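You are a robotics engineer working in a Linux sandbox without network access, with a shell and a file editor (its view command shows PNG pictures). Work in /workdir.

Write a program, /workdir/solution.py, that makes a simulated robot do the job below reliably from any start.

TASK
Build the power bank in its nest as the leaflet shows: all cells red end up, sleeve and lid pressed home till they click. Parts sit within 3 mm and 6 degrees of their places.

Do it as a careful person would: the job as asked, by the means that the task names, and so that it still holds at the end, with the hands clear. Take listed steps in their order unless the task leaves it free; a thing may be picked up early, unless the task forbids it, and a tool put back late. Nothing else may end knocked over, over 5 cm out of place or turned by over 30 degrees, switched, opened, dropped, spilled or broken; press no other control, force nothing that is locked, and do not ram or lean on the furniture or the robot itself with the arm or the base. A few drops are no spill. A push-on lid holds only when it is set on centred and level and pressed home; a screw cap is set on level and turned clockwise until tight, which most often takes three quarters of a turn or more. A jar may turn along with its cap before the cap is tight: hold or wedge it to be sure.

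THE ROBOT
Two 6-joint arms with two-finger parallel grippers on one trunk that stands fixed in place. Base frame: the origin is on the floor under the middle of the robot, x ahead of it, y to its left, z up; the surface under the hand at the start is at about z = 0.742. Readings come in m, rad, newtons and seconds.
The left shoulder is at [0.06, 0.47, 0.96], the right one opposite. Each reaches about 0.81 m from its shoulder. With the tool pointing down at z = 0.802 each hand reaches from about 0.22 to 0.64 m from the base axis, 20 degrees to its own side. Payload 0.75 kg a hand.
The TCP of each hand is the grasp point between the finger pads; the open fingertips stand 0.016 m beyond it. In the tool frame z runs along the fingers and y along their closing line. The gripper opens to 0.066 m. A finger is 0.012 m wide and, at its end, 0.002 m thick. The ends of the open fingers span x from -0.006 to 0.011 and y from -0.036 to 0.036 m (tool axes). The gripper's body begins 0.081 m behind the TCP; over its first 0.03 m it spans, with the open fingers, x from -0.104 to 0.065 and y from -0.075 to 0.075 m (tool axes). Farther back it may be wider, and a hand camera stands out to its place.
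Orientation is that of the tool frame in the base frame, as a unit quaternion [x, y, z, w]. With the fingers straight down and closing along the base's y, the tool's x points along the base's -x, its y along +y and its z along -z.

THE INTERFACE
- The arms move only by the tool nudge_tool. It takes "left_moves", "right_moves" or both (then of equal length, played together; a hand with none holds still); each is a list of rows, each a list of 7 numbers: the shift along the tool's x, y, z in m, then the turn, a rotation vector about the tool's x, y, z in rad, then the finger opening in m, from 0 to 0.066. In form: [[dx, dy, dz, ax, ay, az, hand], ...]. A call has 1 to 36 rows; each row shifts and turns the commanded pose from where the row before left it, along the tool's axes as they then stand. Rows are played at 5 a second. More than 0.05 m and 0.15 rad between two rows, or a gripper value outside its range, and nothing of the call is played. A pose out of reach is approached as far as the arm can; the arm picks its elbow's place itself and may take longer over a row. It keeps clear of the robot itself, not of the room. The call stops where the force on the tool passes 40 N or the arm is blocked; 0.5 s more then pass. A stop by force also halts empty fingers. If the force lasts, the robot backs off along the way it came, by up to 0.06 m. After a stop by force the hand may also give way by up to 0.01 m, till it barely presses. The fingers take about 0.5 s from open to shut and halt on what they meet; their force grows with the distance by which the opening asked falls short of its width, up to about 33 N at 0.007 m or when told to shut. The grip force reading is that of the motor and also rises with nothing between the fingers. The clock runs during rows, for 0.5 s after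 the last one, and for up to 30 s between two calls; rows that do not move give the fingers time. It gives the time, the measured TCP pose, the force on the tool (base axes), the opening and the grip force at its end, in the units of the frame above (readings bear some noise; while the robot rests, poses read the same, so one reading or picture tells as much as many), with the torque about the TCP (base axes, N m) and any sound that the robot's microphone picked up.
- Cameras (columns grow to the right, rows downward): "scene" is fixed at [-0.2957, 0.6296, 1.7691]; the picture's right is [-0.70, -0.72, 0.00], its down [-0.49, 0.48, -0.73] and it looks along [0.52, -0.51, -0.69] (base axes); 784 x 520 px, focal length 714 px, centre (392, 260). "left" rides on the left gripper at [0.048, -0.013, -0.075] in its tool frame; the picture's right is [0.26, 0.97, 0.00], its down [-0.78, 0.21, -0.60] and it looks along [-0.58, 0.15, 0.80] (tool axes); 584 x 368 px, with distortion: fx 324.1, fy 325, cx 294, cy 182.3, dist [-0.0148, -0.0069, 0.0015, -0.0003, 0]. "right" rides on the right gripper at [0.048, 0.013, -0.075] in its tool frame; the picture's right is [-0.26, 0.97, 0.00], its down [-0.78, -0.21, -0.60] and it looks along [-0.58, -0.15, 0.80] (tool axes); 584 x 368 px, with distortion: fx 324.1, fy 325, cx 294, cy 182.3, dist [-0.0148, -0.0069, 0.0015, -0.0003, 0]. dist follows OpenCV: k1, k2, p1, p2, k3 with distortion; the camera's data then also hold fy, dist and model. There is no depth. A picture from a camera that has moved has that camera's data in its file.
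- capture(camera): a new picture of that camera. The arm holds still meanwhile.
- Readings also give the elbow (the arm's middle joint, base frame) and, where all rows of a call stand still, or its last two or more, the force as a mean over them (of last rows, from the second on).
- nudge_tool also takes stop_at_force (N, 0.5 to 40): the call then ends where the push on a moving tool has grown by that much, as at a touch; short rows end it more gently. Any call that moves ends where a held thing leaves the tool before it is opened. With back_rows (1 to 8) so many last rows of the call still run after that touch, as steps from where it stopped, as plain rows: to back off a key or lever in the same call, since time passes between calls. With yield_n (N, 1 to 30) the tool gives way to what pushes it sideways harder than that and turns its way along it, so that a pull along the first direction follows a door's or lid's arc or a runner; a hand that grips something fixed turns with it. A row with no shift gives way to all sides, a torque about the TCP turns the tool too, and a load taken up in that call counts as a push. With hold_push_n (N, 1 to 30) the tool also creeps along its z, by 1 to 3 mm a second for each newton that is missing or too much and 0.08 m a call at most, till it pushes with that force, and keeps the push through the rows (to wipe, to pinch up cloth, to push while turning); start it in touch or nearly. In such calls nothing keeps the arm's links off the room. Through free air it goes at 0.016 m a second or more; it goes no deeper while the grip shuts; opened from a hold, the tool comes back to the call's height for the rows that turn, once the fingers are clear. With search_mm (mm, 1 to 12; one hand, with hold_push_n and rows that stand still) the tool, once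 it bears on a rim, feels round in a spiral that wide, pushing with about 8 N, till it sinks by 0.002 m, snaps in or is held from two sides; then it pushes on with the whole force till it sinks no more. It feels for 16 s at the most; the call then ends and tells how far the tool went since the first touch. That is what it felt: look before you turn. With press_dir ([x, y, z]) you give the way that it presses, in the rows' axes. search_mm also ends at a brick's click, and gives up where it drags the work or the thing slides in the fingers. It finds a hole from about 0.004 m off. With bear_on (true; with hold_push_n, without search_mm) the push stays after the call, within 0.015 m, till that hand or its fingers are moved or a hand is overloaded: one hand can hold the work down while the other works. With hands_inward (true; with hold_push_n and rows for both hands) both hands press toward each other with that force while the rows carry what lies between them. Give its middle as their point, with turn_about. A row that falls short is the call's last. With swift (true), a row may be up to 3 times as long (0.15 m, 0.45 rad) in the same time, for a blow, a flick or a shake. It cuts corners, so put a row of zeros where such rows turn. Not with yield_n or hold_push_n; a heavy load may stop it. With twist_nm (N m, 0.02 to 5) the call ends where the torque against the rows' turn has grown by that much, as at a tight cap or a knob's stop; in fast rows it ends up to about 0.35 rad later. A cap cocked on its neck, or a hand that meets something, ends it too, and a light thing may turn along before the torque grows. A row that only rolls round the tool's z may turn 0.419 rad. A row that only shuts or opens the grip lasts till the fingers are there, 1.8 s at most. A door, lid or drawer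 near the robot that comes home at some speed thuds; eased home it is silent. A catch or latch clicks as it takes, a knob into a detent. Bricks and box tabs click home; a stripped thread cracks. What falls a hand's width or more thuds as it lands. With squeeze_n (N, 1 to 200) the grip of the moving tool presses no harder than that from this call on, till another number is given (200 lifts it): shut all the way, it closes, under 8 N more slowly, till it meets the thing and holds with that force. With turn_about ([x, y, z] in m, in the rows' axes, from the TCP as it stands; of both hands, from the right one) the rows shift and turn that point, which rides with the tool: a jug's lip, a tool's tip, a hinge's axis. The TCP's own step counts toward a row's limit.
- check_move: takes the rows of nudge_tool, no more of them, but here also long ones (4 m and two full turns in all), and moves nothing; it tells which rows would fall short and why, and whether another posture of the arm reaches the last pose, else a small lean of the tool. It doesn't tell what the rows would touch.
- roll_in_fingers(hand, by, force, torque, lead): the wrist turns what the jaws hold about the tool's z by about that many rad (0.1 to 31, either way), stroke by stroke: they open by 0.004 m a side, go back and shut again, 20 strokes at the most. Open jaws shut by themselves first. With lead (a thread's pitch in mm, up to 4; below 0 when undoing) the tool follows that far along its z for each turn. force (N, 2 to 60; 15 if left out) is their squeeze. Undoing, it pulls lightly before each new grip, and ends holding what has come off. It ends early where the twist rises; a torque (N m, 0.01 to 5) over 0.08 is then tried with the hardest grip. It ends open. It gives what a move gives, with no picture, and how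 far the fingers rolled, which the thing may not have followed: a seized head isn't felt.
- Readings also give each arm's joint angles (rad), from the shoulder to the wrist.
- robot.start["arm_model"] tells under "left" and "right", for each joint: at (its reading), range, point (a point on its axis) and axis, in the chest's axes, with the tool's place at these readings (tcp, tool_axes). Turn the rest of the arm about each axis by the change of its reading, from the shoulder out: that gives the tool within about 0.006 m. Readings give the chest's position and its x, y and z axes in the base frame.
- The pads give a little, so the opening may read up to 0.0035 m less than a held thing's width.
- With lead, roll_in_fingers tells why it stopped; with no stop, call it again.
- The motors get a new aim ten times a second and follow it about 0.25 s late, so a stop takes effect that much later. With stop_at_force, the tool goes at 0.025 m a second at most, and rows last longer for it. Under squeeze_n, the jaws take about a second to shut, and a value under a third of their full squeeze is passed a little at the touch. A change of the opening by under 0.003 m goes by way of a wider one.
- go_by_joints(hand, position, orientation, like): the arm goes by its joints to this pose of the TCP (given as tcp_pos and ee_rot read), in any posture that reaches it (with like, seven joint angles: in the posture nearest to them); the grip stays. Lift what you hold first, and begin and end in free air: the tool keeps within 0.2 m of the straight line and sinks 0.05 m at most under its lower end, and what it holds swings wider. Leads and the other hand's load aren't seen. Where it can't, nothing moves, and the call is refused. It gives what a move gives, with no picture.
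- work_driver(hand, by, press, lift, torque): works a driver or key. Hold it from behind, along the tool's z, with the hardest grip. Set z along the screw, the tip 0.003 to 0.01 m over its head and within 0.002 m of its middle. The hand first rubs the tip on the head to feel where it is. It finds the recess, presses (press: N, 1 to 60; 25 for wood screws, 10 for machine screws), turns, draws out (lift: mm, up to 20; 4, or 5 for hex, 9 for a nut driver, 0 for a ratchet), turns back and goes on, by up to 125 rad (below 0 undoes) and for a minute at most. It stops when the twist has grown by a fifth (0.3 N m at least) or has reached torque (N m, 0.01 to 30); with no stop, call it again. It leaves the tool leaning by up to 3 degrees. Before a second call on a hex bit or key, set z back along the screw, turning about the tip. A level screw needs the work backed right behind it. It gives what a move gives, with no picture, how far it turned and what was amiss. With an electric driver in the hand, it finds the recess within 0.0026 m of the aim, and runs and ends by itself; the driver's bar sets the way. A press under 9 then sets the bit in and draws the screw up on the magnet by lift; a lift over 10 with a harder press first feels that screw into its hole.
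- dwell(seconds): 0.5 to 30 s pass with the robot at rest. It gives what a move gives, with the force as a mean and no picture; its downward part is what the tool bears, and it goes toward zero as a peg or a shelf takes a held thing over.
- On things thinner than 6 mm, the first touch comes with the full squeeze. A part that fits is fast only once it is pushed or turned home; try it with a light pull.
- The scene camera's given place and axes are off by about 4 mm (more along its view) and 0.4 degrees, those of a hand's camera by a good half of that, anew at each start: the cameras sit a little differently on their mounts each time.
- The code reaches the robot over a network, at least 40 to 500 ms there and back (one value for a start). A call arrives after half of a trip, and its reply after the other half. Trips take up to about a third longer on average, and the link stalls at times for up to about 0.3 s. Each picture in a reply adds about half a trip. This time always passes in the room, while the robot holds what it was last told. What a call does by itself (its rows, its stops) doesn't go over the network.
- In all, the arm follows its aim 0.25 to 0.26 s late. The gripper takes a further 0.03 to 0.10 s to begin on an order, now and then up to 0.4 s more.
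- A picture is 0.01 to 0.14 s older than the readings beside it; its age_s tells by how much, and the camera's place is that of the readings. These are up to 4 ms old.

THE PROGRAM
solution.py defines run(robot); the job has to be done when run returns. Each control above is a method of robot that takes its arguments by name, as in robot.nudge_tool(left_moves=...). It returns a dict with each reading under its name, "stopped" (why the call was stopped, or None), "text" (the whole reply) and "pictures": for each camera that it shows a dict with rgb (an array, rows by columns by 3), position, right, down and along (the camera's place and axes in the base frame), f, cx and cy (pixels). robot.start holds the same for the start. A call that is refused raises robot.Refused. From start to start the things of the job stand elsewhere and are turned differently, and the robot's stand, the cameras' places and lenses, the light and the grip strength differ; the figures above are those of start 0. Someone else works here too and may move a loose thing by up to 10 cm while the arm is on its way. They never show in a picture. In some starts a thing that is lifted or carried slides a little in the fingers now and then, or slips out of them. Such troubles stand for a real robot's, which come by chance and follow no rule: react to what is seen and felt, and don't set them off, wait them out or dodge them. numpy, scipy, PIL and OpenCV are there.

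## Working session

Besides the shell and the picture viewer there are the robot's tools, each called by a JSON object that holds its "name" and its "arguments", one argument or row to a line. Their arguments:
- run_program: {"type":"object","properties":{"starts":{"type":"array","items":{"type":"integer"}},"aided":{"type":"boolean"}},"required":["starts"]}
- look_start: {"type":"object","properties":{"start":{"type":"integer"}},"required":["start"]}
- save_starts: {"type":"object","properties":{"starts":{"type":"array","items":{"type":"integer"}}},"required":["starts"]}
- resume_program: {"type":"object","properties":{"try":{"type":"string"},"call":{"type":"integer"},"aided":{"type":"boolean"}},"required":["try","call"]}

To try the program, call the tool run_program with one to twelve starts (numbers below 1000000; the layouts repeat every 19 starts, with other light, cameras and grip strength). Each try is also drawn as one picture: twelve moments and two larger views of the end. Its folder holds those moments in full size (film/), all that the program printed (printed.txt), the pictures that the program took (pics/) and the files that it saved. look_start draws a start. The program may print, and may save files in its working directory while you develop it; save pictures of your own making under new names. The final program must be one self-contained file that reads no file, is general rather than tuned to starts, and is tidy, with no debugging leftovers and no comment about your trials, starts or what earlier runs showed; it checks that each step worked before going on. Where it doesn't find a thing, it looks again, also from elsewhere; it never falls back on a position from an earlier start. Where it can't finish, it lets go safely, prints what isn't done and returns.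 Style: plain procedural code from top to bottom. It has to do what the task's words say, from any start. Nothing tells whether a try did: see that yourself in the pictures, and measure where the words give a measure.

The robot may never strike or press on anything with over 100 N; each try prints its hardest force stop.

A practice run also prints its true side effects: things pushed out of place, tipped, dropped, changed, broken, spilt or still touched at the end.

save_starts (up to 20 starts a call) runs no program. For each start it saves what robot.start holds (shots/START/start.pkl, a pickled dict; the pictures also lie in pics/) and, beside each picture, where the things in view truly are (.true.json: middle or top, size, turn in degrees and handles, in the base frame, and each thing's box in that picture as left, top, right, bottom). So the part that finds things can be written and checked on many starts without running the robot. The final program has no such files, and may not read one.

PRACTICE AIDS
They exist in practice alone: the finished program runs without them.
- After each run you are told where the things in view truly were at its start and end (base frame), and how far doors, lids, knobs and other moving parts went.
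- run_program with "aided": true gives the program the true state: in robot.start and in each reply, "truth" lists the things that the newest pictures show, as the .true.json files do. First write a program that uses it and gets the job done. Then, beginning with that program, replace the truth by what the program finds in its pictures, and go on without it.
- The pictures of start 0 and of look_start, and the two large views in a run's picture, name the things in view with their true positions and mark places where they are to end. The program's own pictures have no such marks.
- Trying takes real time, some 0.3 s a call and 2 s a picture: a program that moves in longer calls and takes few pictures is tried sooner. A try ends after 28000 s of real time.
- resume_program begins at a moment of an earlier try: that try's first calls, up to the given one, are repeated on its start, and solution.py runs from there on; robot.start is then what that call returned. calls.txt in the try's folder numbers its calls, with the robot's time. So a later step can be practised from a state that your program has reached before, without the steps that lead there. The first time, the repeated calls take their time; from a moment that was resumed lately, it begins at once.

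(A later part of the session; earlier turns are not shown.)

```bash
cd /workdir && cat src/d_kin.py src/e_vision.py
```

```text
# ----------------------------------------------------------------------------
# Kinematics. Joints: waist, shoulder, elbow, forearm roll, wrist bend, wrist roll.
# ----------------------------------------------------------------------------

HANDS = ("left", "right")
SHOULDER = {"left": np.array([0.06, 0.47, 0.96]), "right": np.array([0.06, -0.47, 0.96])}
UPPER_ARM, FOREARM, WRIST_TO_TCP, ELBOW_CRANK = 0.30594, 0.3, 0.1997, 0.1974
LOWEST = np.array([-3.054, -1.815, 0.1974, -3.054, -1.832, -3.054])
HIGHEST = np.array([3.054, 1.2217, 3.106, 3.054, 2.199, 3.054])


def about_y(a):
    return np.array([[np.cos(a), 0, np.sin(a)], [0, 1, 0], [-np.sin(a), 0, np.cos(a)]])


def about_z(a):
    return np.array([[np.cos(a), -np.sin(a), 0], [np.sin(a), np.cos(a), 0], [0, 0, 1]])


def chain(hand, q):
    """The tool's pose, and each joint's axis with a point on it."""
    waist = about_z(q[0])
    elbow = SHOULDER[hand] + waist @ about_y(q[1] + ELBOW_CRANK) @ UP * UPPER_ARM
    forearm = waist @ about_y(q[1] + q[2])
    wrist = elbow + forearm[:, 2] * FOREARM
    bent = forearm @ about_z(q[3]) @ about_y(q[4])
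    tool = pose(wrist + bent[:, 2] * WRIST_TO_TCP, bent @ about_z(q[5]))
    axes = np.array([UP, waist[:, 1], waist[:, 1], forearm[:, 2], bent[:, 1], bent[:, 2]])
    return tool, axes, np.array([SHOULDER[hand], SHOULDER[hand], elbow, wrist, wrist, wrist])


def tool_at(hand, q):
    return chain(hand, q)[0]


def jacobian(hand, q):
    tool, axes, points = chain(hand, q)
    return tool, np.c_[np.cross(axes, tool[:3, 3] - points), axes].T


def joints_for(hand, T):
    """The joint angles for a tool pose or a stack of poses, elbow up; NaN where it is too far away."""
    x, y, z = np.moveaxis(T[..., :3, 3] - T[..., :3, 2] * WRIST_TO_TCP - SHOULDER[hand], -1, 0)
    bend = (x * x + y * y + z * z - UPPER_ARM ** 2 - FOREARM ** 2) / (2 * UPPER_ARM * FOREARM)
    bend = np.where(np.abs(bend) <= 1, np.arccos(np.clip(bend, -1, 1)), np.nan)
    lean = np.arctan2(np.hypot(x, y), z) - np.arctan2(FOREARM * np.sin(bend), UPPER_ARM + FOREARM * np.cos(bend))
    waist, pitch = np.arctan2(y, x), lean + bend
    cw, sw, cp, sp = np.cos(waist), np.sin(waist), np.cos(pitch), np.sin(pitch)
    forearm = np.array([[cw * cp, sw * cp, -sp], [-sw, cw, 0 * cw], [cw * sp, sw * sp, cp]])
    R = np.einsum("ij...,...jk->ik...", forearm, T[..., :3, :3])
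    return np.stack([waist, lean - ELBOW_CRANK, bend + ELBOW_CRANK, np.arctan2(R[1, 2], R[0, 2]),
                     np.arccos(np.clip(R[2, 2], -1, 1)), np.arctan2(R[2, 1], -R[2, 0])], axis=-1)


def joints_near(hand, q, T, angle_error):
    """Sharpens coarse joint angles by a reading of the tool's pose."""
    weight = np.repeat([1 / (0.05 * MM), 1 / angle_error], 3)
    for _ in range(2):
        tool, J = jacobian(hand, q)
        q = q + np.linalg.lstsq(np.r_[J * weight[:, None], np.eye(6) / 0.001],
                                np.r_[step_between(tool, T) * weight, np.zeros(6)], rcond=None)[0]
    return q


def joints_read(reply, hand):
    q = np.array(reply[hand + "_joint angles"])[[0, 1, 3, 4, 5, 6]] * ((-1, 1, 1, -1, 1, -1) if hand == "left" else 1)
    T = pose(reply[hand + "_tcp_pos"], Rotation.from_quat(reply[hand + "_ee_rot"]).as_matrix())
    return joints_near(hand, q, T, 0.001)
# ----------------------------------------------------------------------------
# Pictures: laying a shape's edges onto the edges that a picture shows.
# ----------------------------------------------------------------------------

GAMMA = 2.2
BEARINGS = 16


def view_of(picture):
    """A picture with its lens. Edges are measured in linear light, where blur does not shift them."""
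    light = (((np.arange(256) + 0.5) / 256) ** GAMMA).astype("f4")[picture["rgb"]]
    axes = np.array([picture["right"], picture["down"], picture["along"]]).T
    grey = picture["rgb"].astype("f4").mean(axis=2)
    grain = np.median(np.abs(cv2.Laplacian(cv2.GaussianBlur(grey, (0, 0), 0.6), cv2.CV_32F)))
    return Record(rgb=picture["rgb"], light=cv2.GaussianBlur(light, (0, 0), 0.6), faint=0.8 + 0.5 * grain,
                  stated=pose(picture["position"], Rotation.from_matrix(axes).as_matrix()),
                  focal=np.array([picture["f"], picture.get("fy", picture["f"])]),
                  centre=np.array([picture["cx"], picture["cy"]]) - 0.5,
                  dist=np.array(picture.get("dist", np.zeros(5)), float), evidence={}, colours={})


def project(view, points):
    p = (points - view.pose[:3, 3]) @ view.pose[:3, :3]
    x, y = np.moveaxis(np.clip(p[..., :2] / np.maximum(p[..., 2:], MM), -2, 2), -1, 0)
    k1, k2, p1, p2, k3 = view.dist
    r = x * x + y * y
    gain = 1 + r * (k1 + r * (k2 + r * k3))
    bent = (x * gain + 2 * p1 * x * y + p2 * (r + 2 * x * x), y * gain + p1 * (r + 2 * y * y) + 2 * p2 * x * y)
    return np.stack(bent, axis=-1) * view.focal + view.centre


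def in_picture(view, pixels, border=4):
    height, width = view.rgb.shape[:2]
    return (pixels > border).all(axis=-1) & (pixels < (width - 1 - border, height - 1 - border)).all(axis=-1)


def sample(image, pixels):
    grid = pixels.astype("f4").reshape(len(pixels), -1, 2)
    values = cv2.remap(image, grid, None, cv2.INTER_LINEAR, borderMode=cv2.BORDER_REPLICATE)
    return values.reshape(pixels.shape[:-1] + (-1,))


def pick(image, pixels, *layer):
    """The values of the nearest pixels."""
    u, v = (np.clip(pixels[..., k] + 0.5, 0, image.shape[-1 - k] - 1).astype(int) for k in (0, 1))
    return image[(*layer, v, u)]


def unhidden(view, points, blinds):
    """Which points lie in the picture and behind none of the blinds: (shape, pose, growth)."""
    eye = view.pose[:3, 3]
    seen = in_picture(view, project(view, points))
    nearer = points + 1.5 * MM * unit(eye - points)
    for form, T, grow in blinds:
        middle = apply(T, form["middle"]) - eye
        rays = nearer - eye
        along = np.clip(rays @ middle / (rays * rays).sum(axis=1), 0, 1)
        near = seen & (np.linalg.norm(rays * along[:, None] - middle, axis=1) < form["radius"] + grow)
        if near.any():
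            seen[near] = ~hidden(form, T, eye, nearer[near], grow)
    return seen


def visible_edges(view, form, T, blinds):
    """The shape's edge rows that the camera can see, and their share of all that face it."""
    eye = view.pose[:3, 3]
    rows = edges_seen_from(form, apply(inv(T), eye))
    rows = rows[~hidden(form, T, eye, apply(T, rows[:, :3]))]
    seen = unhidden(view, apply(T, rows[:, :3]), blinds)
    return rows[seen], seen.sum() / max(len(seen), 1)


def outline(view, rows, T):
    """Edge rows in the picture: pixels, inward normals, and the pixels' motion per step of the pose."""
    points, axes = apply(T, rows[:, :3]), view.pose[:3, :3]
    p = (points - view.pose[:3, 3]) @ axes
    flow = (axes.T[:2] - (p[:, :2] / p[:, 2:])[:, :, None] * axes[:, 2]) * (view.focal / p[:, 2:])[:, :, None]
    tangent = np.einsum("nij,nj->ni", flow, rows[:, 3:6] @ T[:3, :3].T)
    inward = np.einsum("nij,nj->ni", flow, rows[:, 6:9] @ T[:3, :3].T)
    normal = unit(np.c_[-tangent[:, 1], tangent[:, 0]])
    normal[(normal * inward).sum(axis=1) < 0] *= -1
    motion = np.concatenate([flow, np.cross((points - T[:3, 3])[:, None], flow)], axis=2)
    return project(view, points), normal, motion


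def nearest_edges(view, pixels, normal, inside, reach):
    """For each pixel: how far along its normal the best edge lies, and how distinct it is (0 to 1)."""
    s = np.arange(-reach - 1.5, reach + 1.6, 0.5)
    across = pixels[:, None] + s[:, None] * normal[:, None]
    profile = sum(sample(view.light, across + k * normal[:, None, ::-1] * (1, -1)) for k in (-1.2, 0, 1.2)) / 3
    profile *= 255 / GAMMA * profile.mean(axis=(1, 2), keepdims=True) ** (1 / GAMMA - 1)
    slope = profile[:, 2:] - profile[:, :-2]
    strength = np.sqrt((slope * slope).mean(axis=2))
    middle = strength[:, 1:-1]
    peak = (middle >= strength[:, :-2]) & (middle > strength[:, 2:]) & (middle > view.faint)
    peak &= inside[:, None] * slope[:, 1:-1].mean(axis=2) > -0.3 * middle
    score = peak * middle / (middle + 8) * np.exp(-0.5 * (s[2:-2] / (0.6 * reach)) ** 2)
    i, k = np.arange(len(pixels)), score.argmax(axis=1)
    before, at, after = strength[i, k], strength[i, k + 1], strength[i, k + 2]
    offset = s[k + 2] + np.clip(0.25 * (before - after) / np.minimum(before - 2 * at + after, -1e-6), -0.5, 0.5)
    return offset, (score[i, k] > 0) * (at / (at + 3 * view.faint)) ** 2


def evidence_maps(view, slack):
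    """Per bearing, how surely an edge that brightens that way lies within `slack` pixels of each pixel."""
    if not view.evidence:
        smooth = cv2.GaussianBlur(view.rgb.astype("f4"), (0, 0), 0.8)
        gx, gy = (cv2.Sobel(smooth, cv2.CV_32F, *d, scale=1 / 8) for d in ((1, 0), (0, 1)))
        xx, yy, xy = (cv2.transform(g, np.full((1, 3), 1 / 3)) for g in (gx * gx, gy * gy, gx * gy))
        strength, angle = np.sqrt(xx + yy), 0.5 * np.arctan2(2 * xy, xx - yy)
        c, s = np.cos(angle), np.sin(angle)
        here = np.indices(angle.shape, dtype="f4")
        beside = [cv2.remap(strength, here[1] + k * c, here[0] + k * s, cv2.INTER_LINEAR) for k in (1, -1)]
        ridge = (strength >= np.maximum(*beside)) * strength ** 2 / (strength ** 2 + (2.5 * view.faint) ** 2)
        brightens = (gx.mean(axis=2) * c + gy.mean(axis=2) * s) / (strength + 1e-6)
        maps = []
        for a in np.arange(BEARINGS) * 2 * np.pi / BEARINGS:
            agree = c * float(np.cos(a)) + s * float(np.sin(a))
            maps.append(ridge * np.clip(8 * np.abs(agree) - 6.7, 0, 1) * (agree * brightens > -0.3))
        view.evidence[0] = (np.array(maps) * 255).astype("u1")
    if slack not in view.evidence:
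        disc = cv2.getStructuringElement(cv2.MORPH_ELLIPSE, (2 * slack + 1, 2 * slack + 1))
        maps = np.array([cv2.GaussianBlur(cv2.dilate(m, disc), (0, 0), 0.6 * slack) for m in view.evidence[0]])
        maps[:, (0, -1)] = maps[:, :, (0, -1)] = 0
        view.evidence[slack] = np.r_[maps, np.maximum(maps, np.roll(maps, BEARINGS // 2, axis=0))]
    return view.evidence[slack]


def likely_poses(view, rows, T, spread, count):
    """Scores a grid of poses within the covariance `spread` of T; gives the best as (score, pose)."""
    rows = some_of(rows, 90)
    pixels, normal, motion = outline(view, rows, T)
    root = np.linalg.cholesky(spread + 1e-12 * np.eye(6))
    across = np.einsum("ni,nij->nj", normal, motion) @ root
    _, sway, ways = np.linalg.svd(across / np.sqrt(len(rows)), full_matrices=False)
    pitch = 1.2
    while np.prod(2 * np.round(2.6 * sway / pitch) + 1) > 12000:
        pitch *= 1.15
    axes = [np.arange(-n, n + 1) * pitch / max(s, 1e-9) for s, n in zip(sway, np.round(2.6 * sway / pitch))]
    grid = np.stack(np.meshgrid(*axes), axis=-1).reshape(-1, len(axes))
    grid = grid[(grid * grid).sum(axis=1) < 3.3 ** 2]
    steps = grid @ ways @ root.T
    maps = evidence_maps(view, int(min(round(pitch), 5)))
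    bearing = np.arctan2(normal[:, 1], normal[:, 0]) + np.pi * (rows[:, 9] == DARKER)
    layer = np.round(bearing * BEARINGS / (2 * np.pi)).astype(int) % BEARINGS + BEARINGS * (rows[:, 9] == EITHER)
    evidence = pick(maps, pixels + np.tensordot(steps, motion, (1, 2)), layer)
    score = evidence @ rows[:, 10] / (255 * rows[:, 10].sum()) - 0.004 * (grid * grid).sum(axis=1)
    best = []
    while len(best) < count and score.max() > 0:
        k = score.argmax()
        best.append((score[k], moved(T, steps[k])))
        score[np.linalg.norm((grid - grid[k]) * sway, axis=1) < 2.1 * pitch] = 0
    return best


def refine(view, form, start, T, spread, blinds, reaches=(3.5, 2.5, 2.0, 1.5)):
    """Fits a shape from `start`, held near T by the covariance `spread`; None if too little of it shows.

    The answer gives the pose, the share of the visible edges that the picture bears out, and the
    picture's own knowledge of the pose as an information matrix and a gradient."""
    hold, fitted = np.linalg.inv(spread + 1e-12 * np.eye(6)), start
    for i, reach in enumerate(reaches):
        if i % 2 == 0:
            rows, shown = visible_edges(view, form, fitted, blinds)
        if len(rows) < 12:
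            return None
        pixels, normal, motion = outline(view, rows, fitted)
        offset, distinct = nearest_edges(view, pixels, normal, rows[:, 9], reach)
        J, step = np.einsum("ni,nij->nj", normal, motion), np.zeros(6)
        for scale in (reach, reach / 2, reach / 3):
            weight = distinct * rows[:, 10] / (1 + ((offset - J @ step) / scale) ** 2) ** 2
            weight /= 0.25 ** 2 + 0.04 ** 2 * weight.sum()
            knowledge = J.T @ (J * weight[:, None])
            step = np.linalg.solve(knowledge + hold, J.T @ (weight * offset) + hold @ step_between(fitted, T))
        fitted, miss = moved(fitted, step), offset - J @ step
    borne = np.minimum(distinct / 0.2, 1) / (1 + (miss / 0.7) ** 4)
    away = step_between(T, fitted)
    return Record(pose=fitted, support=borne @ rows[:, 10] / rows[:, 10].sum(), shown=shown,
                  knowledge=knowledge, gradient=J.T @ (weight * miss), surprise=np.sqrt(away @ hold @ away))


def locate(view, form, T, spread, blinds, tries=3):
    """The best fit of a shape that is expected at T with the covariance `spread`, or None."""
    rows, _ = visible_edges(view, form, T, blinds)
    if len(rows) < 12:
        return None
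    _, normal, motion = outline(view, rows, T)
    J = np.einsum("ni,nij->nj", normal, motion)
    starts = [T]
    if np.einsum("ni,ij,nj->", J, spread, J) / len(J) > 1.2 ** 2:
        starts += [start for _, start in likely_poses(view, rows, T, spread, tries)]
    fits = [refine(view, form, start, T, spread, blinds) for start in starts]
    return max(filter(None, fits), key=lambda fit: fit.support - 0.004 * fit.surprise ** 2, default=None)
```

```bash
cd /workdir && cat src/f_belief.py src/g_motion.py src/h_look.py src/i_room.py
```

```text
# ----------------------------------------------------------------------------
# Belief. One Kalman filter holds the errors of both arms and of all things.
# Each arm has 24 of them: joint zeros, camera mount, base, and a small wobble
# of the tool that fades as the arm moves on. Each thing has six.
# ----------------------------------------------------------------------------

def spread_of(shift, angle):
    """A pose covariance from standard deviations in millimetres and degrees."""
    return np.diag(np.r_[np.broadcast_to(shift, 3) * MM, np.broadcast_to(angle, 3) * DEG] ** 2)


def free_axes(thing, T, shift, tilt, yaw):
    """A covariance for a thing at T that leaves out any turn about a round thing's own axis."""
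    spread = spread_of(shift, (tilt, tilt, yaw))
    if thing.folds == ROUND:
        across = np.eye(3) - np.outer(T[:3, 2], T[:3, 2])
        spread[3:, 3:] = across @ spread[3:, 3:] @ across
    return spread


WOBBLE = spread_of(0.2, 0.08)
ARM_SPREAD = block_diag(np.eye(6) * (2 * DEG) ** 2, spread_of(3, 0.3), spread_of(2.5, 0.3), WOBBLE)


def carried_to(origin, point):
    """Turns a step about `origin` into the same step about `point`."""
    X = np.eye(6)
    X[:3, 3:] = np.cross(np.eye(3), point - origin).T
    return X


def tool_pose(arm, joints=None):
    """Where the tool truly is at these motor angles; at the present ones if none are given."""
    return moved(arm.base @ tool_at(arm.hand, (arm.joints if joints is None else joints) + arm.zeros), arm.wobble)


def motor_angles(arm, T):
    """The motor angles that truly put the tool at T; takes one pose or a stack of them."""
    wobbled = np.array(T)
    wobbled[..., :3, 3] -= arm.wobble[:3]
    wobbled[..., :3, :3] = turn(-arm.wobble[3:]) @ wobbled[..., :3, :3]
    return joints_for(arm.hand, inv(arm.base) @ wobbled) - arm.zeros


def pose_of(thing):
    """A thing's pose in the base frame. While it is held, its own record is in the tool frame."""
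    return tool_pose(thing.holder) @ thing.pose if thing.holder else thing.pose


def tool_errors(job, arm, point):
    """How the filter's errors move a point that rides on the tool."""
    tool, J = jacobian(arm.hand, arm.joints + arm.zeros)
    rows = np.zeros((6, len(job.spread)))
    X = carried_to(tool[:3, 3], point)
    rows[:, arm.slot:arm.slot + 24] = np.c_[X @ J, np.zeros((6, 6)), carried_to(SHOULDER[arm.hand], point), X]
    return rows


def errors_in_view(job, arm, thing):
    """How the filter's errors move a thing against this arm's camera."""
    point, tool = pose_of(thing)[:3, 3], tool_pose(arm)
    rows = -tool_errors(job, arm, point)
    rows[:, arm.slot + 6:arm.slot + 12] = -carried_to((tool @ arm.mount)[:3, 3], point) @ np.kron(np.eye(2), tool[:3, :3])
    if thing.holder:
        rows += tool_errors(job, thing.holder, point)
    if thing.slot is not None:
        axes = tool_pose(thing.holder)[:3, :3] if thing.holder else np.eye(3)
        rows[:, thing.slot:thing.slot + 6] = np.kron(np.eye(2), axes)
    return rows


def believe(job, thing, T, spread, holder=None):
    """Starts a thing's estimate anew."""
    own = slice(thing.slot, thing.slot + 6)
    thing.pose, thing.holder = T, holder
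    job.spread[own, :] = job.spread[:, own] = 0
    job.spread[own, own] = spread


def believe_on(job, thing, base, offset, spread):
    """Starts a thing's estimate at an offset from another thing, whose errors it then shares."""
    believe(job, thing, base.pose @ offset, spread)
    own, other = slice(thing.slot, thing.slot + 6), slice(base.slot, base.slot + 6)
    X = carried_to(base.pose[:3, 3], thing.pose[:3, 3])
    job.spread[own, :] += X @ job.spread[other, :]
    job.spread[:, own] += job.spread[:, other] @ X.T


def doubt(job, thing, spread):
    """Allows for a thing having been shifted a little."""
    job.spread[thing.slot:thing.slot + 6, thing.slot:thing.slot + 6] += spread


def set_joints(job, arm, joints):
    keep = np.exp(-size(joints - arm.joints) / 0.5)
    own = slice(arm.slot + 18, arm.slot + 24)
    arm.joints, arm.wobble = joints, arm.wobble * keep
    job.spread[own, :] *= keep
    job.spread[:, own] *= keep
    job.spread[own, own] += (1 - keep * keep) * WOBBLE


def correct(job, errors):
    for arm in job.arms.values():
        zeros, mount, base, wobble = errors[arm.slot:arm.slot + 24].reshape(4, 6)
        shoulder = pose(SHOULDER[arm.hand])
        arm.zeros, arm.mount, arm.wobble = arm.zeros + zeros, moved(arm.mount, mount), arm.wobble + wobble
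        arm.base = moved(shoulder, base) @ inv(shoulder) @ arm.base
    for thing in job.things:
        if thing.pose is not None:
            thing.pose = moved(thing.pose, errors[thing.slot:thing.slot + 6])


def absorb(job, view, thing, fit):
    """Takes a fit into the filter. A second pass and some added doubt make up for large corrections."""
    seen = inv(view.pose) @ fit.pose
    rows = errors_in_view(job, view.arm, thing)
    gain = job.spread @ rows.T @ np.linalg.inv(np.eye(6) + fit.knowledge @ rows @ job.spread @ rows.T)
    total = np.zeros(len(job.spread))
    for _ in range(2):
        miss = step_between(pose_of(thing), view.pose @ seen) + rows @ total
        errors = gain @ (fit.knowledge @ miss + fit.gradient) - total
        correct(job, errors)
        total += errors
        view.pose = tool_pose(view.arm) @ view.arm.mount
    job.spread -= gain @ fit.knowledge @ rows @ job.spread
    job.spread = (job.spread + job.spread.T) / 2 + np.diag((0.04 * total) ** 2)
# ----------------------------------------------------------------------------
# Motion. The command (`aim`) is kept as motor angles. Friction and weight make
# each joint trail it by an amount that depends on the way the joint last moved.
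# ----------------------------------------------------------------------------

class Trouble(Exception):
    """A step did not work out and has to be looked at and tried again."""


def wrist_reach(arm, joints):
    return size((chain(arm.hand, joints)[2][3] - SHOULDER[arm.hand])[:2])


def play_of(arm, joints):
    """How far the command leads each joint while that moves backward, and forward."""
    raising = -75 * wrist_reach(arm, joints)
    return np.array([[-2.5, raising, -13, -2.5, -4, -2.5], [2.5, -6, 2, 2.5, 3, 2.5]]) * 1e-3


def take_reading(job, reply):
    for arm in job.arms.values():
        set_joints(job, arm, joints_read(reply, arm.hand))
        arm.gap = reply[arm.hand + "_opening"]
    job.reply = reply
    job.clicks += any(sound in str(reply.get("heard")) for sound in ("snap", "click"))


def send(job, arm, rows, **options):
    """Plays rows; after a stop the command is no longer known exactly."""
    rows = [[float(x) for x in row] + [float(arm.opening)] for row in rows]
    for first in range(0, len(rows), 36):
        take_reading(job, job.robot.nudge_tool(**{arm.hand + "_moves": rows[first:first + 36]}, **options))
        if job.reply["stopped"]:
            arm.aim, arm.aim_known = arm.joints + play_of(arm, arm.joints).mean(axis=0), False
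            raise Trouble(f"the {arm.hand} arm was stopped: {job.reply['stopped']}")


def play(job, arm, aims, stride=35 * MM, rest=0, **options):
    """Moves the command through the given motor angles, at most `stride` a row."""
    rows = []
    for aim in aims:
        for n in itertools.count(1):
            poses = [tool_at(arm.hand, q) for q in np.linspace(arm.aim, aim, n + 1)]
            steps = [step_between(np.eye(4), inv(A) @ B) for A, B in itertools.pairwise(poses)]
            if all(size(step[:3]) < stride and size(step[3:]) < 0.145 for step in steps):
                break
        rows, arm.aim = rows + steps, aim
    send(job, arm, rows + [np.zeros(6)] * rest, **options)


def regain_aim(job, arm):
    """Makes the command known again, by naming the pose in which the arm stands."""
    aim = arm.joints + play_of(arm, arm.joints).mean(axis=0)
    T = tool_at(arm.hand, aim)
    with contextlib.suppress(job.robot.Refused):
        take_reading(job, job.robot.go_by_joints(hand=arm.hand, position=T[:3, 3].tolist(),
                                                 orientation=Rotation.from_matrix(T[:3, :3]).as_quat().tolist()))
        arm.aim, arm.aim_known = aim, True


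def follow(job, arm, path, **options):
    """Takes the joints through the waypoints, with the command leading each by its play."""
    aims, lead = [], arm.aim - arm.joints
    for before, joints in itertools.pairwise([arm.joints, *path]):
        if np.isnan(joints).any():
            raise Trouble("the place is out of reach")
        backward, forward = play_of(arm, joints)
        lead = np.select([joints > before + 0.002, joints < before - 0.002], [forward, backward], lead)
        aims.append(joints + lead)
    play(job, arm, aims, **options)


def shift_aim(job, arm, shift, stride=12 * MM, **options):
    """Shifts the command without turning it, which is the steadiest way for the arm to move."""
    aim = joints_for(arm.hand, moved(tool_at(arm.hand, arm.aim), shift))
    if np.isnan(aim).any():
        raise Trouble("the place is out of reach")
    n = int(size(shift) / stride) + 1
    row = np.r_[shift @ tool_at(arm.hand, arm.aim)[:3, :3] / n, 0, 0, 0]
    arm.aim = aim
    send(job, arm, [row] * n, **options)


def steer(job, arm, miss, sink):
    """One small step down and against a level miss. It takes up the waist's play at once,
    and it adds nothing where the command already strains against an obstacle."""
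    axes = about_z(arm.joints[0])
    outward, across, _ = 0.65 * np.clip(np.r_[miss[:2], 0] @ axes, -4 * MM, 4 * MM)
    lead, (backward, forward) = arm.aim - arm.joints, play_of(arm, arm.joints)
    reach = wrist_reach(arm, arm.joints)
    if abs(across) > 0.25 * MM:
        across += np.sign(across) * max(0.7 * forward[0] - np.sign(across) * lead[0], 0) * reach
    across = np.clip(across, min((-0.008 - lead[0]) * reach, 0), max((0.008 - lead[0]) * reach, 0))
    outward = np.clip(outward, -4 * MM * (lead[2] < forward[2] + 0.012), 4 * MM * (lead[2] > backward[2] - 0.01))
    shift_aim(job, arm, axes @ (outward, across, -sink))


def bearing(arm):
    """How far the tool stands above where it would hang in free air: about 0.6 N a millimetre."""
    above = tool_at(arm.hand, arm.joints)[2, 3] - tool_at(arm.hand, arm.aim)[2, 3]
    return above - 3.5 * MM + 0.013 * wrist_reach(arm, arm.joints)


def slacken(job, arm):
    """Takes the strain out of the command, so that the arm does not spring aside when it is freed."""
    play(job, arm, [arm.joints + play_of(arm, arm.joints).mean(axis=0)], stride=8 * MM)


def set_opening(job, arm, opening, **options):
    arm.opening = float(np.clip(opening, 0, WIDE_OPEN))
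    send(job, arm, [np.zeros(6)], **options)
# ----------------------------------------------------------------------------
# Looking: every picture keeps the things in it, and the arm's errors, up to date.
# ----------------------------------------------------------------------------

def known(job):
    return [thing for thing in job.things if thing.pose is not None]


def middle_of(thing):
    return apply(pose_of(thing), thing.form["middle"])


def blinds_for(job, view, thing=None):
    """What may hide a thing in this view: the fingers and all other things."""
    jaws = (view.jaws, view.pose @ inv(view.arm.mount), MM)
    return [jaws] + [(other.form, pose_of(other), 0.3 * MM) for other in known(job) if other is not thing]


def take_view(job, arm):
    view = view_of(job.robot.capture(camera=arm.hand)["pictures"][arm.hand])
    set_joints(job, arm, joints_near(arm.hand, arm.joints, view.stated @ inv(arm.stated_mount), 1e-4))
    view.arm, view.joints, view.pose, view.fits = arm, arm.joints, tool_pose(arm) @ arm.mount, {}
    view.jaws = jaws_shape(round(arm.gap / MM))
    return view


def track(job, view, thing, blinds):
    """Fits a thing where it is expected. A fit that counts goes into the filter."""
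    rows = errors_in_view(job, view.arm, thing)
    spread = 2 * rows @ job.spread @ rows.T + spread_of(0.3, 0.2)
    fit = locate(view, thing.form, pose_of(thing), spread, blinds)
    if fit:
        vague = np.trace(spread[:3, :3]) > (12 * MM) ** 2
        fit.counts = fit.support > (thing.good if vague else thing.fair) and fit.shown > (0.6 if vague else 0.15)
        if fit.counts:
            absorb(job, view, thing, fit)
    return fit


def look(job, arm, things):
    view = take_view(job, arm)
    for thing in things:
        if thing.pose is not None:
            view.fits[thing.name] = track(job, view, thing, blinds_for(job, view, thing))
    return view


def confirmed(view, thing):
    fit = view.fits.get(thing.name)
    return bool(fit) and fit.counts
# ----------------------------------------------------------------------------
# Room: how near the hand comes to things, and paths that keep clear of them.
# ----------------------------------------------------------------------------

CRUISE = TABLE + 120 * MM


def cloud_of(things):
    return np.vstack([np.zeros((0, 3))] + [apply(thing.pose, thing.cloud) for thing in things if not thing.holder])


def load_of(job, arm):
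    return next((thing for thing in job.things if thing.holder is arm), None)


def bodies_at(job, arm, tool, opening):
    """The shapes that move with the tool, each with its pose."""
    load = load_of(job, arm)
    gap = load.width if load else opening
    return [(HAND, tool), (jaws_shape(round(gap / MM)), tool)] + ([(load.form, tool @ load.pose)] if load else [])


def lowest_of(bodies):
    return min(apply(T, form["corners"])[:, 2].min() for form, T in bodies)


def room_at(job, arm, joints, cloud):
    bodies = bodies_at(job, arm, tool_pose(arm, joints), arm.opening)
    return min(lowest_of(bodies) - TABLE, *(distance_to(form, T, cloud) for form, T in bodies))


def room_along(job, arm, start, end, cloud):
    steps = int(np.abs(end - start) @ (30, 30, 25, 10, 10, 6)) + 2
    return min(room_at(job, arm, joints, cloud) for joints in np.linspace(start, end, steps)[1:])


def ways_out(job, arm, joints):
    """Postures near these joints with the hand at cruising height or above, more and more drawn in."""
    postures = []
    for drawn_in, extra in ((0, 0), (0.3, 0.02), (0, 0.07), (0.7, 0.06), (1.2, 0.1)):
        q = np.clip(joints + drawn_in * np.array([0, -0.6, 1, 0, -0.3, 0]), LOWEST + 0.1, HIGHEST - 0.1)
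        while q[1] > -1 and lowest_of(bodies_at(job, arm, tool_pose(arm, q), arm.opening)) < CRUISE + extra:
            q[1] -= 0.03
        postures.append(q)
    return postures


def path_to(job, arm, end):
    """Waypoints to the motor angles `end`: the first path with ample room, or else the roomiest."""
    start, cloud = arm.joints, cloud_of(known(job))
    enough = min(20 * MM, 0.8 * room_at(job, arm, start, cloud), 0.8 * room_at(job, arm, end, cloud))
    if np.abs(end - start).max() < 0.25 and room_along(job, arm, start, end, cloud) >= enough:
        return [end]
    outs = [(q, room_along(job, arm, start, q, cloud)) for q in ways_out(job, arm, start)]
    ins = [(q, room_along(job, arm, q, end, cloud)) for q in ways_out(job, arm, end)]
    best, most = None, -np.inf
    for i, k in sorted(itertools.product(range(len(outs)), repeat=2), key=sum):
        room = min(outs[i][1], ins[k][1])
        if room > most:
            room = min(room, room_along(job, arm, outs[i][0], ins[k][0], cloud) - 5 * MM)
        if room > most:
            best, most = [outs[i][0], ins[k][0], end], room
        if most >= enough:
            break
    if most < min(0, enough):
        raise Trouble("there is no free path")
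    return best


def park_joints(arm):
    side = 1 if arm.hand == "left" else -1
    return np.array([-0.1 * side, -0.55, 2.25, 0, 1.3, 0])


def move_to(job, arm, joints):
    if np.isnan(joints).any():
        raise Trouble("the place is out of reach")
    if not arm.aim_known:
        regain_aim(job, arm)
    follow(job, arm, path_to(job, arm, joints), rest=1)


def park(job, arm):
    if size(arm.joints - park_joints(arm)) > 0.2:
        move_to(job, arm, park_joints(arm))


def travel(job, arm, tool):
    """Takes the tool to a pose in free air, with the other arm out of the way."""
    for other in job.arms.values():
        if other is not arm:
            park(job, other)
    move_to(job, arm, motor_angles(arm, tool))


def rise(job, arm, height):
    """Straight up, as far as the arm's reach allows."""
    tool = tool_pose(arm)
    path = motor_angles(arm, np.array([raised(tool, h) for h in np.linspace(0, height, 5)[1:]]))
    follow(job, arm, [joints for joints in path if joints[2] > ELBOW_CRANK + 0.1], stride=12 * MM, rest=1)


def get_clear(job, arm):
    """Straight up till the hand and its load have room on all sides."""
    for _ in range(5):
        if room_at(job, arm, arm.joints, cloud_of(known(job))) > 8 * MM:
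            break
        rise(job, arm, 25 * MM)
```

```bash
cd /workdir && cat src/j_plan.py src/l_find.py
```

```text
# ----------------------------------------------------------------------------
# Planning: which hand, which grip, and whether the thing has to be set down on
# the way so that it can be gripped anew or by the other hand.
# ----------------------------------------------------------------------------

HOVER = 45 * MM
RELAY_COST = 9


def site(base, offset, entry=0.0, lift=0.0, cost=0.0):
    """A place for a thing: an offset from another thing, or a pose if `base` is None. The thing
    first meets something at `entry` above the place, and it is let go at `lift` above it."""
    return Record(base=base, offset=offset, entry=entry, lift=lift, cost=cost)


def pose_at(place):
    return place.base.pose @ place.offset if place.base else place.offset


def spins_of(thing):
    return np.array([level((0, 0, 0), k * 2 * np.pi / thing.folds) for k in range(thing.folds)])


def grips_of(thing):
    """Tool poses in the thing's frame with their costs. The jaws always close along its y."""
    grips, costs = [], []
    if thing.kind == "cell":
        for (rank, height), tilt, flip in itertools.product(enumerate(thing.tips), range(0, 131, 10), (0, np.pi)):
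            R = about_y(np.pi - tilt * DEG) @ about_z(flip)
            grips.append(pose(UP * (height + 4 * MM) - R @ (TIP - 4 * MM * UP), R))
            costs.append(0.5 * rank)
    else:
        offsets = (0,) if thing.folds == ROUND else range(-24, 25, 8)
        for (rank, height), tilt, flip, x in itertools.product(enumerate(thing.tips), range(-44, 45, 4),
                                                               (0, np.pi), offsets):
            R = about_y(np.pi - tilt * DEG) @ about_z(flip)
            grips.append(pose((x * MM, 0, height + TIP_HALF_WIDTH * abs(np.sin(tilt * DEG))) - R @ TIP, R))
            costs.append(1.5 * rank + (x / 13) ** 2)
    return np.array(grips), np.array(costs)


def posture_cost(arm, tools):
    """How awkward each tool pose is for the arm; infinite where it cannot be held above the table."""
    q = motor_angles(arm, tools)
    bend = np.maximum(q[..., 2] + arm.zeros[2] - ELBOW_CRANK, 0.01)
    tilt = np.arccos(np.clip(-tools[..., 2, 2], -1, 1))
    cost = (tilt / (45 * DEG)) ** 2 + (0.7 / bend) ** 2 + (0.35 / np.maximum(q[..., 4], 0.01)) ** 2
    lowest = (tools[..., 2, :3] @ HAND["corners"].T).min(axis=-1) + tools[..., 2, 3]
    fine = (q > LOWEST + 0.1).all(axis=-1) & (q < HIGHEST - 0.1).all(axis=-1) & (bend > 0.25) & (q[..., 4] > 0.2)
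    return np.where(fine & (lowest > TABLE + 17 * MM), cost, np.inf)


def opening_for(thing, margin):
    return min(thing.width + 2 * margin, WIDE_OPEN)


def crowding(thing, T, tool, margin, cloud):
    """The cost of the hand's nearness to things when it has `thing` at T between its open jaws."""
    jaws = jaws_shape(round(opening_for(thing, margin) / MM))
    if lowest_of([(jaws, tool)]) < TABLE - 2 * MM:
        return np.inf
    own = apply(T, thing.cloud)
    room = min(distance_to(HAND, tool, np.r_[cloud, own]) - 3 * MM, distance_to(jaws, tool, cloud))
    return (3 * MM / room) ** 1.5 if room > 0.8 * MM else np.inf


def plan(job, thing, goals, spots, obstacles):
    """The next leg of the cheapest way to one of the goals, or None if there is none.

    Costs are tabled by place, grip (with its hand) and spin. Nearness to other things is
    worked out only for the entries that the cheapest way would use. After setbacks the
    grips' costs are shuffled, so that the same failure is not repeated."""
    grips, grip_costs = grips_of(thing)
    arms = [arm for arm in job.arms.values() for _ in grips]
    grips, grip_costs = np.r_[grips, grips], np.r_[grip_costs, grip_costs]
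    grip_costs += job.dice.uniform(0, 3 * max(job.setbacks - 1, 0), len(grips))
    if thing.holder:
        arms, grips, grip_costs = arms + [thing.holder], np.r_[grips, [inv(thing.pose)]], np.r_[grip_costs, 0]
    spins, cloud = spins_of(thing), cloud_of(other for other in obstacles if other is not thing)
    places = [site(None, pose_of(thing))] + goals + spots
    poses = np.array([raised(pose_at(place), place.lift) for place in places])
    table = np.empty((len(places), len(grips), len(spins)))
    for arm in job.arms.values():
        own = np.array([other is arm for other in arms])
        for i, place in enumerate(places):
            tools = poses[i] @ spins @ grips[own, None]
            above = posture_cost(arm, raised(tools, place.entry - place.lift + HOVER))
            table[i, own] = (posture_cost(arm, tools) + 0.2 * above) * (2 if place.base else 1) + place.cost
    if thing.holder:
        table[0] = np.inf
        table[0, -1] = 0
    checked, best, first_spot = {(0, len(grips) - 1, 0)} if thing.holder else set(), table.min(axis=2), 1 + len(goals)
    while True:
        stops = [best[1:first_spot]]
        for _ in range(2 if spots else 0):
            onward = (best[first_spot:] + grip_costs + np.min(stops[-1], axis=0)).min(axis=1) + RELAY_COST
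            stops.append(np.r_[best[1:first_spot], best[first_spot:] + onward[:, None]])
        way, total, i = [], None, 0
        for costs in stops[::-1]:
            by_grip = best[i] + grip_costs + costs.min(axis=0)
            g = by_grip.argmin()
            total = total or by_grip[g]
            way += [(i, g, table[i, g].argmin())]
            i = 1 + costs[:, g].argmin()
            way += [(i, g, table[i, g].argmin())]
            if i < first_spot:
                break
        if not np.isfinite(total):
            return None
        if checked.issuperset(way):
            (_, g, before), (i, _, after) = way[:2]
            return Record(arm=arms[g], grip=spins[before] @ grips[g], place=places[i], spin=spins[after],
                          tool=poses[i] @ spins[after] @ grips[g], final=i < first_spot, cost=total)
        for i, g, s in set(way) - checked:
            checked.add((i, g, s))
            margin = 2 * MM if 0 < i < first_spot else 4 * MM
            table[i, g, s] += crowding(thing, poses[i], poses[i] @ spins[s] @ grips[g], margin, cloud)
            best[i, g] = table[i, g].min()
# ----------------------------------------------------------------------------
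# Finding things: rough poses from colours and outlines, then a fit of the shape.
# ----------------------------------------------------------------------------

WORK_AREA = np.array([(0.16, -0.66), (0.8, 0.58)])
LYING = pose(np.array([-32.5, 0, 9.15]) * MM, about_y(np.pi / 2))
UNSEEN = 0.4
COLOURS = {  # lowest and highest hue, saturation and value
    "red": ((-20, 0.12, 0.2), (17, 1, 9)),
    "orange": ((12, 0.3, 0.45), (44, 1, 9)),
    "yellow": ((36, 0.25, 0.35), (66, 1, 9)),
    "green": ((120, 0.15, 0.08), (172, 1, 9)),
    "teal": ((168, 0.4, 0.04), (203, 1, 9)),
    "mat": ((198, 0.3, 0.12), (220, 0.85, 9)),
    "blue": ((214, 0.2, 0.3), (245, 1, 9)),
    "ground": ((-30, 0.25, 0.12), (330, 1, 9)),
    "dark": ((-30, 0, 0), (330, 0.28, 0.65)),
    "grey": ((-30, 0, 0.1), (330, 0.28, 9)),
    "pale": ((-30, 0, 0.4), (330, 0.28, 9)),
}


def ground(pitch):
    xs, ys = (np.arange(low, high, pitch) for low, high in WORK_AREA.T)
    return np.array(np.meshgrid(xs, ys, TABLE, indexing="ij"))[..., 0].transpose(1, 2, 0)


def finger_tint(view):
    """The camera's colour cast, read off the black fingers."""
    pixels = project(view, apply(tool_pose(view.arm), cloud_on(view.jaws)))
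    colours = sample(view.rgb, pixels[None, in_picture(view, pixels)])[0] + 1.0
    return np.median(colours / colours.mean(axis=1, keepdims=True), axis=0).astype("f4")


def colour_map(view, colour):
    """1 where the picture has this colour, 0 where it has not, and UNSEEN on the fingers and the border."""
    if colour not in view.colours:
        hsv = cv2.cvtColor(cv2.GaussianBlur(view.rgb, (0, 0), 0.6) / (255 * view.arm.tint), cv2.COLOR_RGB2HSV)
        hsv[..., 0] = (hsv[..., 0] + 30) % 360 - 30
        shares = cv2.inRange(hsv, *np.array(COLOURS[colour], float)).astype("f4") / 255
        for corners in view.jaws["solids"]:
            pixels = project(view, apply(view.pose @ inv(view.arm.mount), corners[corners[:, 2] > -60 * MM]))
            cv2.fillConvexPoly(shares, cv2.convexHull(pixels.astype("i4")), UNSEEN)
        shares[(0, -1), :] = shares[:, (0, -1)] = UNSEEN
        view.colours[colour] = shares
    return view.colours[colour]


def share_of(view, colour, points):
    """For each row of points, the share that has this colour."""
    return pick(colour_map(view, colour), project(view, points)).mean(axis=-1)


def in_range(view, thing, points):
    return np.linalg.norm(points - view.pose[:3, 3], axis=-1) < 0.45 + 2 * thing.form["radius"]


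def laid_out(spots, points):
    """The points, turned and shifted for each of the spots (x, y, yaw)."""
    flat = (points[:, 0] + 1j * points[:, 1]) * np.exp(1j * spots[:, 2:]) + spots[:, :1] + 1j * spots[:, 1:2]
    return np.stack([flat.real, flat.imag, np.broadcast_to(points[:, 2], flat.shape)], axis=-1)


def spots_round(spots, steps):
    return (spots[:, None] + np.array(list(itertools.product((-1, 0, 1), repeat=3))) * steps).reshape(-1, 3)


def colour_score(view, thing, stance, spots):
    middle = thing.form["middle"]
    body = middle + 0.75 * (some_of(thing.cloud, 14) - middle)
    score = share_of(view, thing.colour, laid_out(spots, apply(stance, body)))
    for colour, points in thing.marks if stance[2, 2] > 0.5 else ():
        score *= np.minimum(2 * share_of(view, colour, laid_out(spots, apply(stance, points))), 1)
    return score


def outline_score(view, thing, stance, spots, slack):
    eye = apply(inv(stance), UP * 2)
    rows = edges_seen_from(thing.form, eye)
    rows = some_of(rows[~hidden(thing.form, np.eye(4), eye, rows[:, :3])], 48)
    pixels = project(view, laid_out(spots, apply(stance, rows[:, :3])))
    tangents = project(view, laid_out(spots, apply(stance, rows[:, :3] + MM * rows[:, 3:6]))) - pixels
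    layer = np.round(np.arctan2(tangents[..., 0], -tangents[..., 1]) * BEARINGS / (2 * np.pi)).astype(int)
    return pick(evidence_maps(view, slack), pixels, BEARINGS + layer % BEARINGS) @ rows[:, 10] / (255 * rows[:, 10].sum())


def best_apart(spots, scores, apart, count):
    """The best of the spots, no two of which are nearer to each other than `apart` on all axes."""
    best, scores = [], scores.copy()
    while len(best) < count and scores.max(initial=0) > 0:
        best.append(scores.argmax())
        away = spots - spots[best[-1]]
        scores[(np.abs(np.c_[away[:, :2], wrap(away[:, 2])]) < apart).all(axis=1)] = 0
    return best


def rough_poses(view, thing, stance, blinds, count):
    """Where things of this kind may stand in the picture, the likeliest first."""
    pitch = max(4 * MM, thing.form["radius"] / 10)
    turns = 2 * np.pi / (thing.folds if stance[2, 2] > 0.5 else 2)
    steps = np.array([pitch, pitch, min(turns, max(pitch / thing.form["radius"] * 2, 10 * DEG))])
    middles = ground(pitch).reshape(-1, 3) * (1, 1, 0) + apply(stance, thing.form["middle"])
    near = pick(cv2.dilate(colour_map(view, thing.colour), np.ones((7, 7))), project(view, middles)) > 0.5
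    middles = middles[near & in_range(view, thing, middles)]
    middles = middles[unhidden(view, middles, blinds)]
    yaws = np.arange(0, turns - 0.01, steps[2])
    spots = some_of(np.c_[np.repeat(middles[:, :2], len(yaws), axis=0), np.tile(yaws, len(middles))], 30000)
    for slack, keep in ((4, 60), (3, 30), (2, count)):
        scores = colour_score(view, thing, stance, spots)
        order = np.argsort(-scores)[:min(np.sum(scores > 0.45), 6000)]
        spots, scores = spots[order], scores[order] * outline_score(view, thing, stance, spots[order], slack)
        best = best_apart(spots, scores, (2.5 * pitch, 2.5 * pitch, 0.5), keep)
        found, steps = [(scores[k], level((*spots[k, :2], 0), spots[k, 2]) @ stance) for k in best], steps / 2
        spots = spots_round(spots[best], steps)
    return found


def end_over_end(T):
    return T @ pose(UP * 65 * MM, about_y(np.pi))


def red_end_seen(view, T, blinds):
    """Whether the top of a cell at T is its red end; None if the picture shows neither end well."""
    facing = unit(view.pose[:3, 3] - T[:3, 3]) @ T[:3, 2]
    points = apply(T if facing > 0 else end_over_end(T), ring(0, 0, 12, 64.5)[0][1][:, :3])
    points = points[unhidden(view, points, blinds)]
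    if abs(facing) < 0.3 or len(points) < 6:
        return None
    red, green = (share_of(view, colour, points) for colour in ("red", "green"))
    return facing > 0 if red > 0.3 else facing < 0 if green > 0.8 and red == 0 else None


def at_rest(thing, T, shift, yaw):
    """What is known of a thing found at T: it rests on something, and a lying one may lean on something."""
    if tilt_of(T) < 0.5:
        return free_axes(thing, T, (shift, shift, thing.foot[1] / MM), 0.5, yaw)
    return free_axes(thing, T, (shift, shift, 4), 4, yaw)


def first_fit(job, view, thing, T, blinds):
    """Fits a thing near a rough pose, whose distance is less sure than its direction."""
    thing.pose = T
    rows = errors_in_view(job, view.arm, thing)[:, :48]
    ray = unit(middle_of(thing) - view.pose[:3, 3])
    across = (np.eye(3) - np.outer(ray, ray)) @ carried_to(T[:3, 3], middle_of(thing))[:3]
    thing.pose = None
    spread = rows @ job.spread[:48, :48] @ rows.T + at_rest(thing, T, 60, 6) + spread_of(0.1, 0.1)
    spread = np.linalg.inv(np.linalg.inv(spread) + across.T @ across / (2 * MM + thing.form["radius"] / 30) ** 2)
    return locate(view, thing.form, T, spread, blinds)


def overlaps(job, thing, T):
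    """Whether a thing at T would stand where another one is."""
    middle = thing.form["middle"]
    core = apply(T, middle + 0.6 * (some_of(thing.cloud, 60) - middle))
    for other in known(job):
        local = apply(inv(pose_of(other)), core)
        inside = ((local > other.form["low"]) & (local < other.form["high"])).all(axis=1)
        if inside.mean() > 0.4 and (other.kind, thing.kind) not in (("stand", "cell"), ("nest", "cell")):
            return True
    return False


def proposals(job, view, thing):
    """Good fits of a thing in this picture, each with its rough pose. A cell is taken for a lying one only if none stands there."""
    blinds, fits = blinds_for(job, view), []
    for stance in [np.eye(4)] + [LYING] * (thing.kind == "cell"):
        for score, T in rough_poses(view, thing, raised(stance, TABLE + thing.foot[0]), blinds, 4):
            if stance is LYING and red_end_seen(view, T, blinds) == False:
                T = end_over_end(T)
            fit = score > 0.3 and first_fit(job, view, thing, T, blinds)
            good, whole = (0.75, 0.9) if stance is LYING else (thing.good, 0.85 if thing.kind == "stand" else 0.6)
            if fit and fit.support > good and fit.shown > whole and not overlaps(job, thing, fit.pose):
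                fits.append((fit, T, thing))
        if fits:
            break
    return fits


def discover(job, view):
    """Looks in a picture for all things whose place is not known. Where two would fit, the better fit wins."""
    while True:
        missing = {thing.kind: thing for thing in job.things if thing.pose is None and thing.kind in KINDS}
        found = [proposal for thing in missing.values() for proposal in proposals(job, view, thing)]
        if not found:
            return
        fit, T, thing = max(found, key=lambda proposal: proposal[0].support)
        believe(job, thing, T, at_rest(thing, T, 60, 30))
        absorb(job, view, thing, fit)
        thing.sightings, thing.ends_known = [], thing.kind != "cell"
        note_sighting(job, view, thing)


def note_sighting(job, view, thing):
    thing.sightings.append(unit(middle_of(thing) - view.pose[:3, 3]))
    thing.misses = 0
    right_way = red_end_seen(view, thing.pose, blinds_for(job, view, thing)) if thing.kind == "cell" else None
    if right_way is not None:
        thing.ends_known = True
        if not right_way:
            believe(job, thing, end_over_end(thing.pose), at_rest(thing, thing.pose, 3, 3))


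def find_leaflet(job, views):
    """The leaflet stands where its margins look pale in all pictures, and the table shows round its foot."""
    def agreement(spots, gap):
        def on_face(x, z):
            return x * MM, (z * 96 / 265 - 96) * MM, z * MM + TABLE

        along, heights = np.linspace(-190, 190, 12), np.linspace(10, 70, 4)
        inside = [on_face(x, gap) for x in along] + [on_face(k * (210 - gap), z) for k in SIDES for z in heights]
        outside = [(x * MM, (-96 - gap) * MM, TABLE) for x in along]
        outside += [on_face(k * (210 + gap), z) for k in SIDES for z in heights]
        inside, outside = laid_out(spots, np.array(inside)), laid_out(spots, np.array(outside))
        return sum(share_of(view, "pale", inside) + share_of(view, "ground", outside) for view in views)

    for view in views:
        view.pose = tool_pose(view.arm, view.joints) @ view.arm.mount
    steps = np.array([24 * MM, 24 * MM, 8 * DEG])
    spots = np.array([(x, y, yaw) for x, y, _ in ground(steps[0]).reshape(-1, 3) if x > 0.4
                      for yaw in np.arange(-138 * DEG, -41 * DEG, steps[2])])
    for gap in (18, 10, 5, 3):
        best, steps = spots[np.argsort(-agreement(spots, gap))[:12]], steps / 2
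        spots = spots_round(best, steps)
    return level((*best[0, :2], TABLE - 2 * MM), best[0, 2])
```

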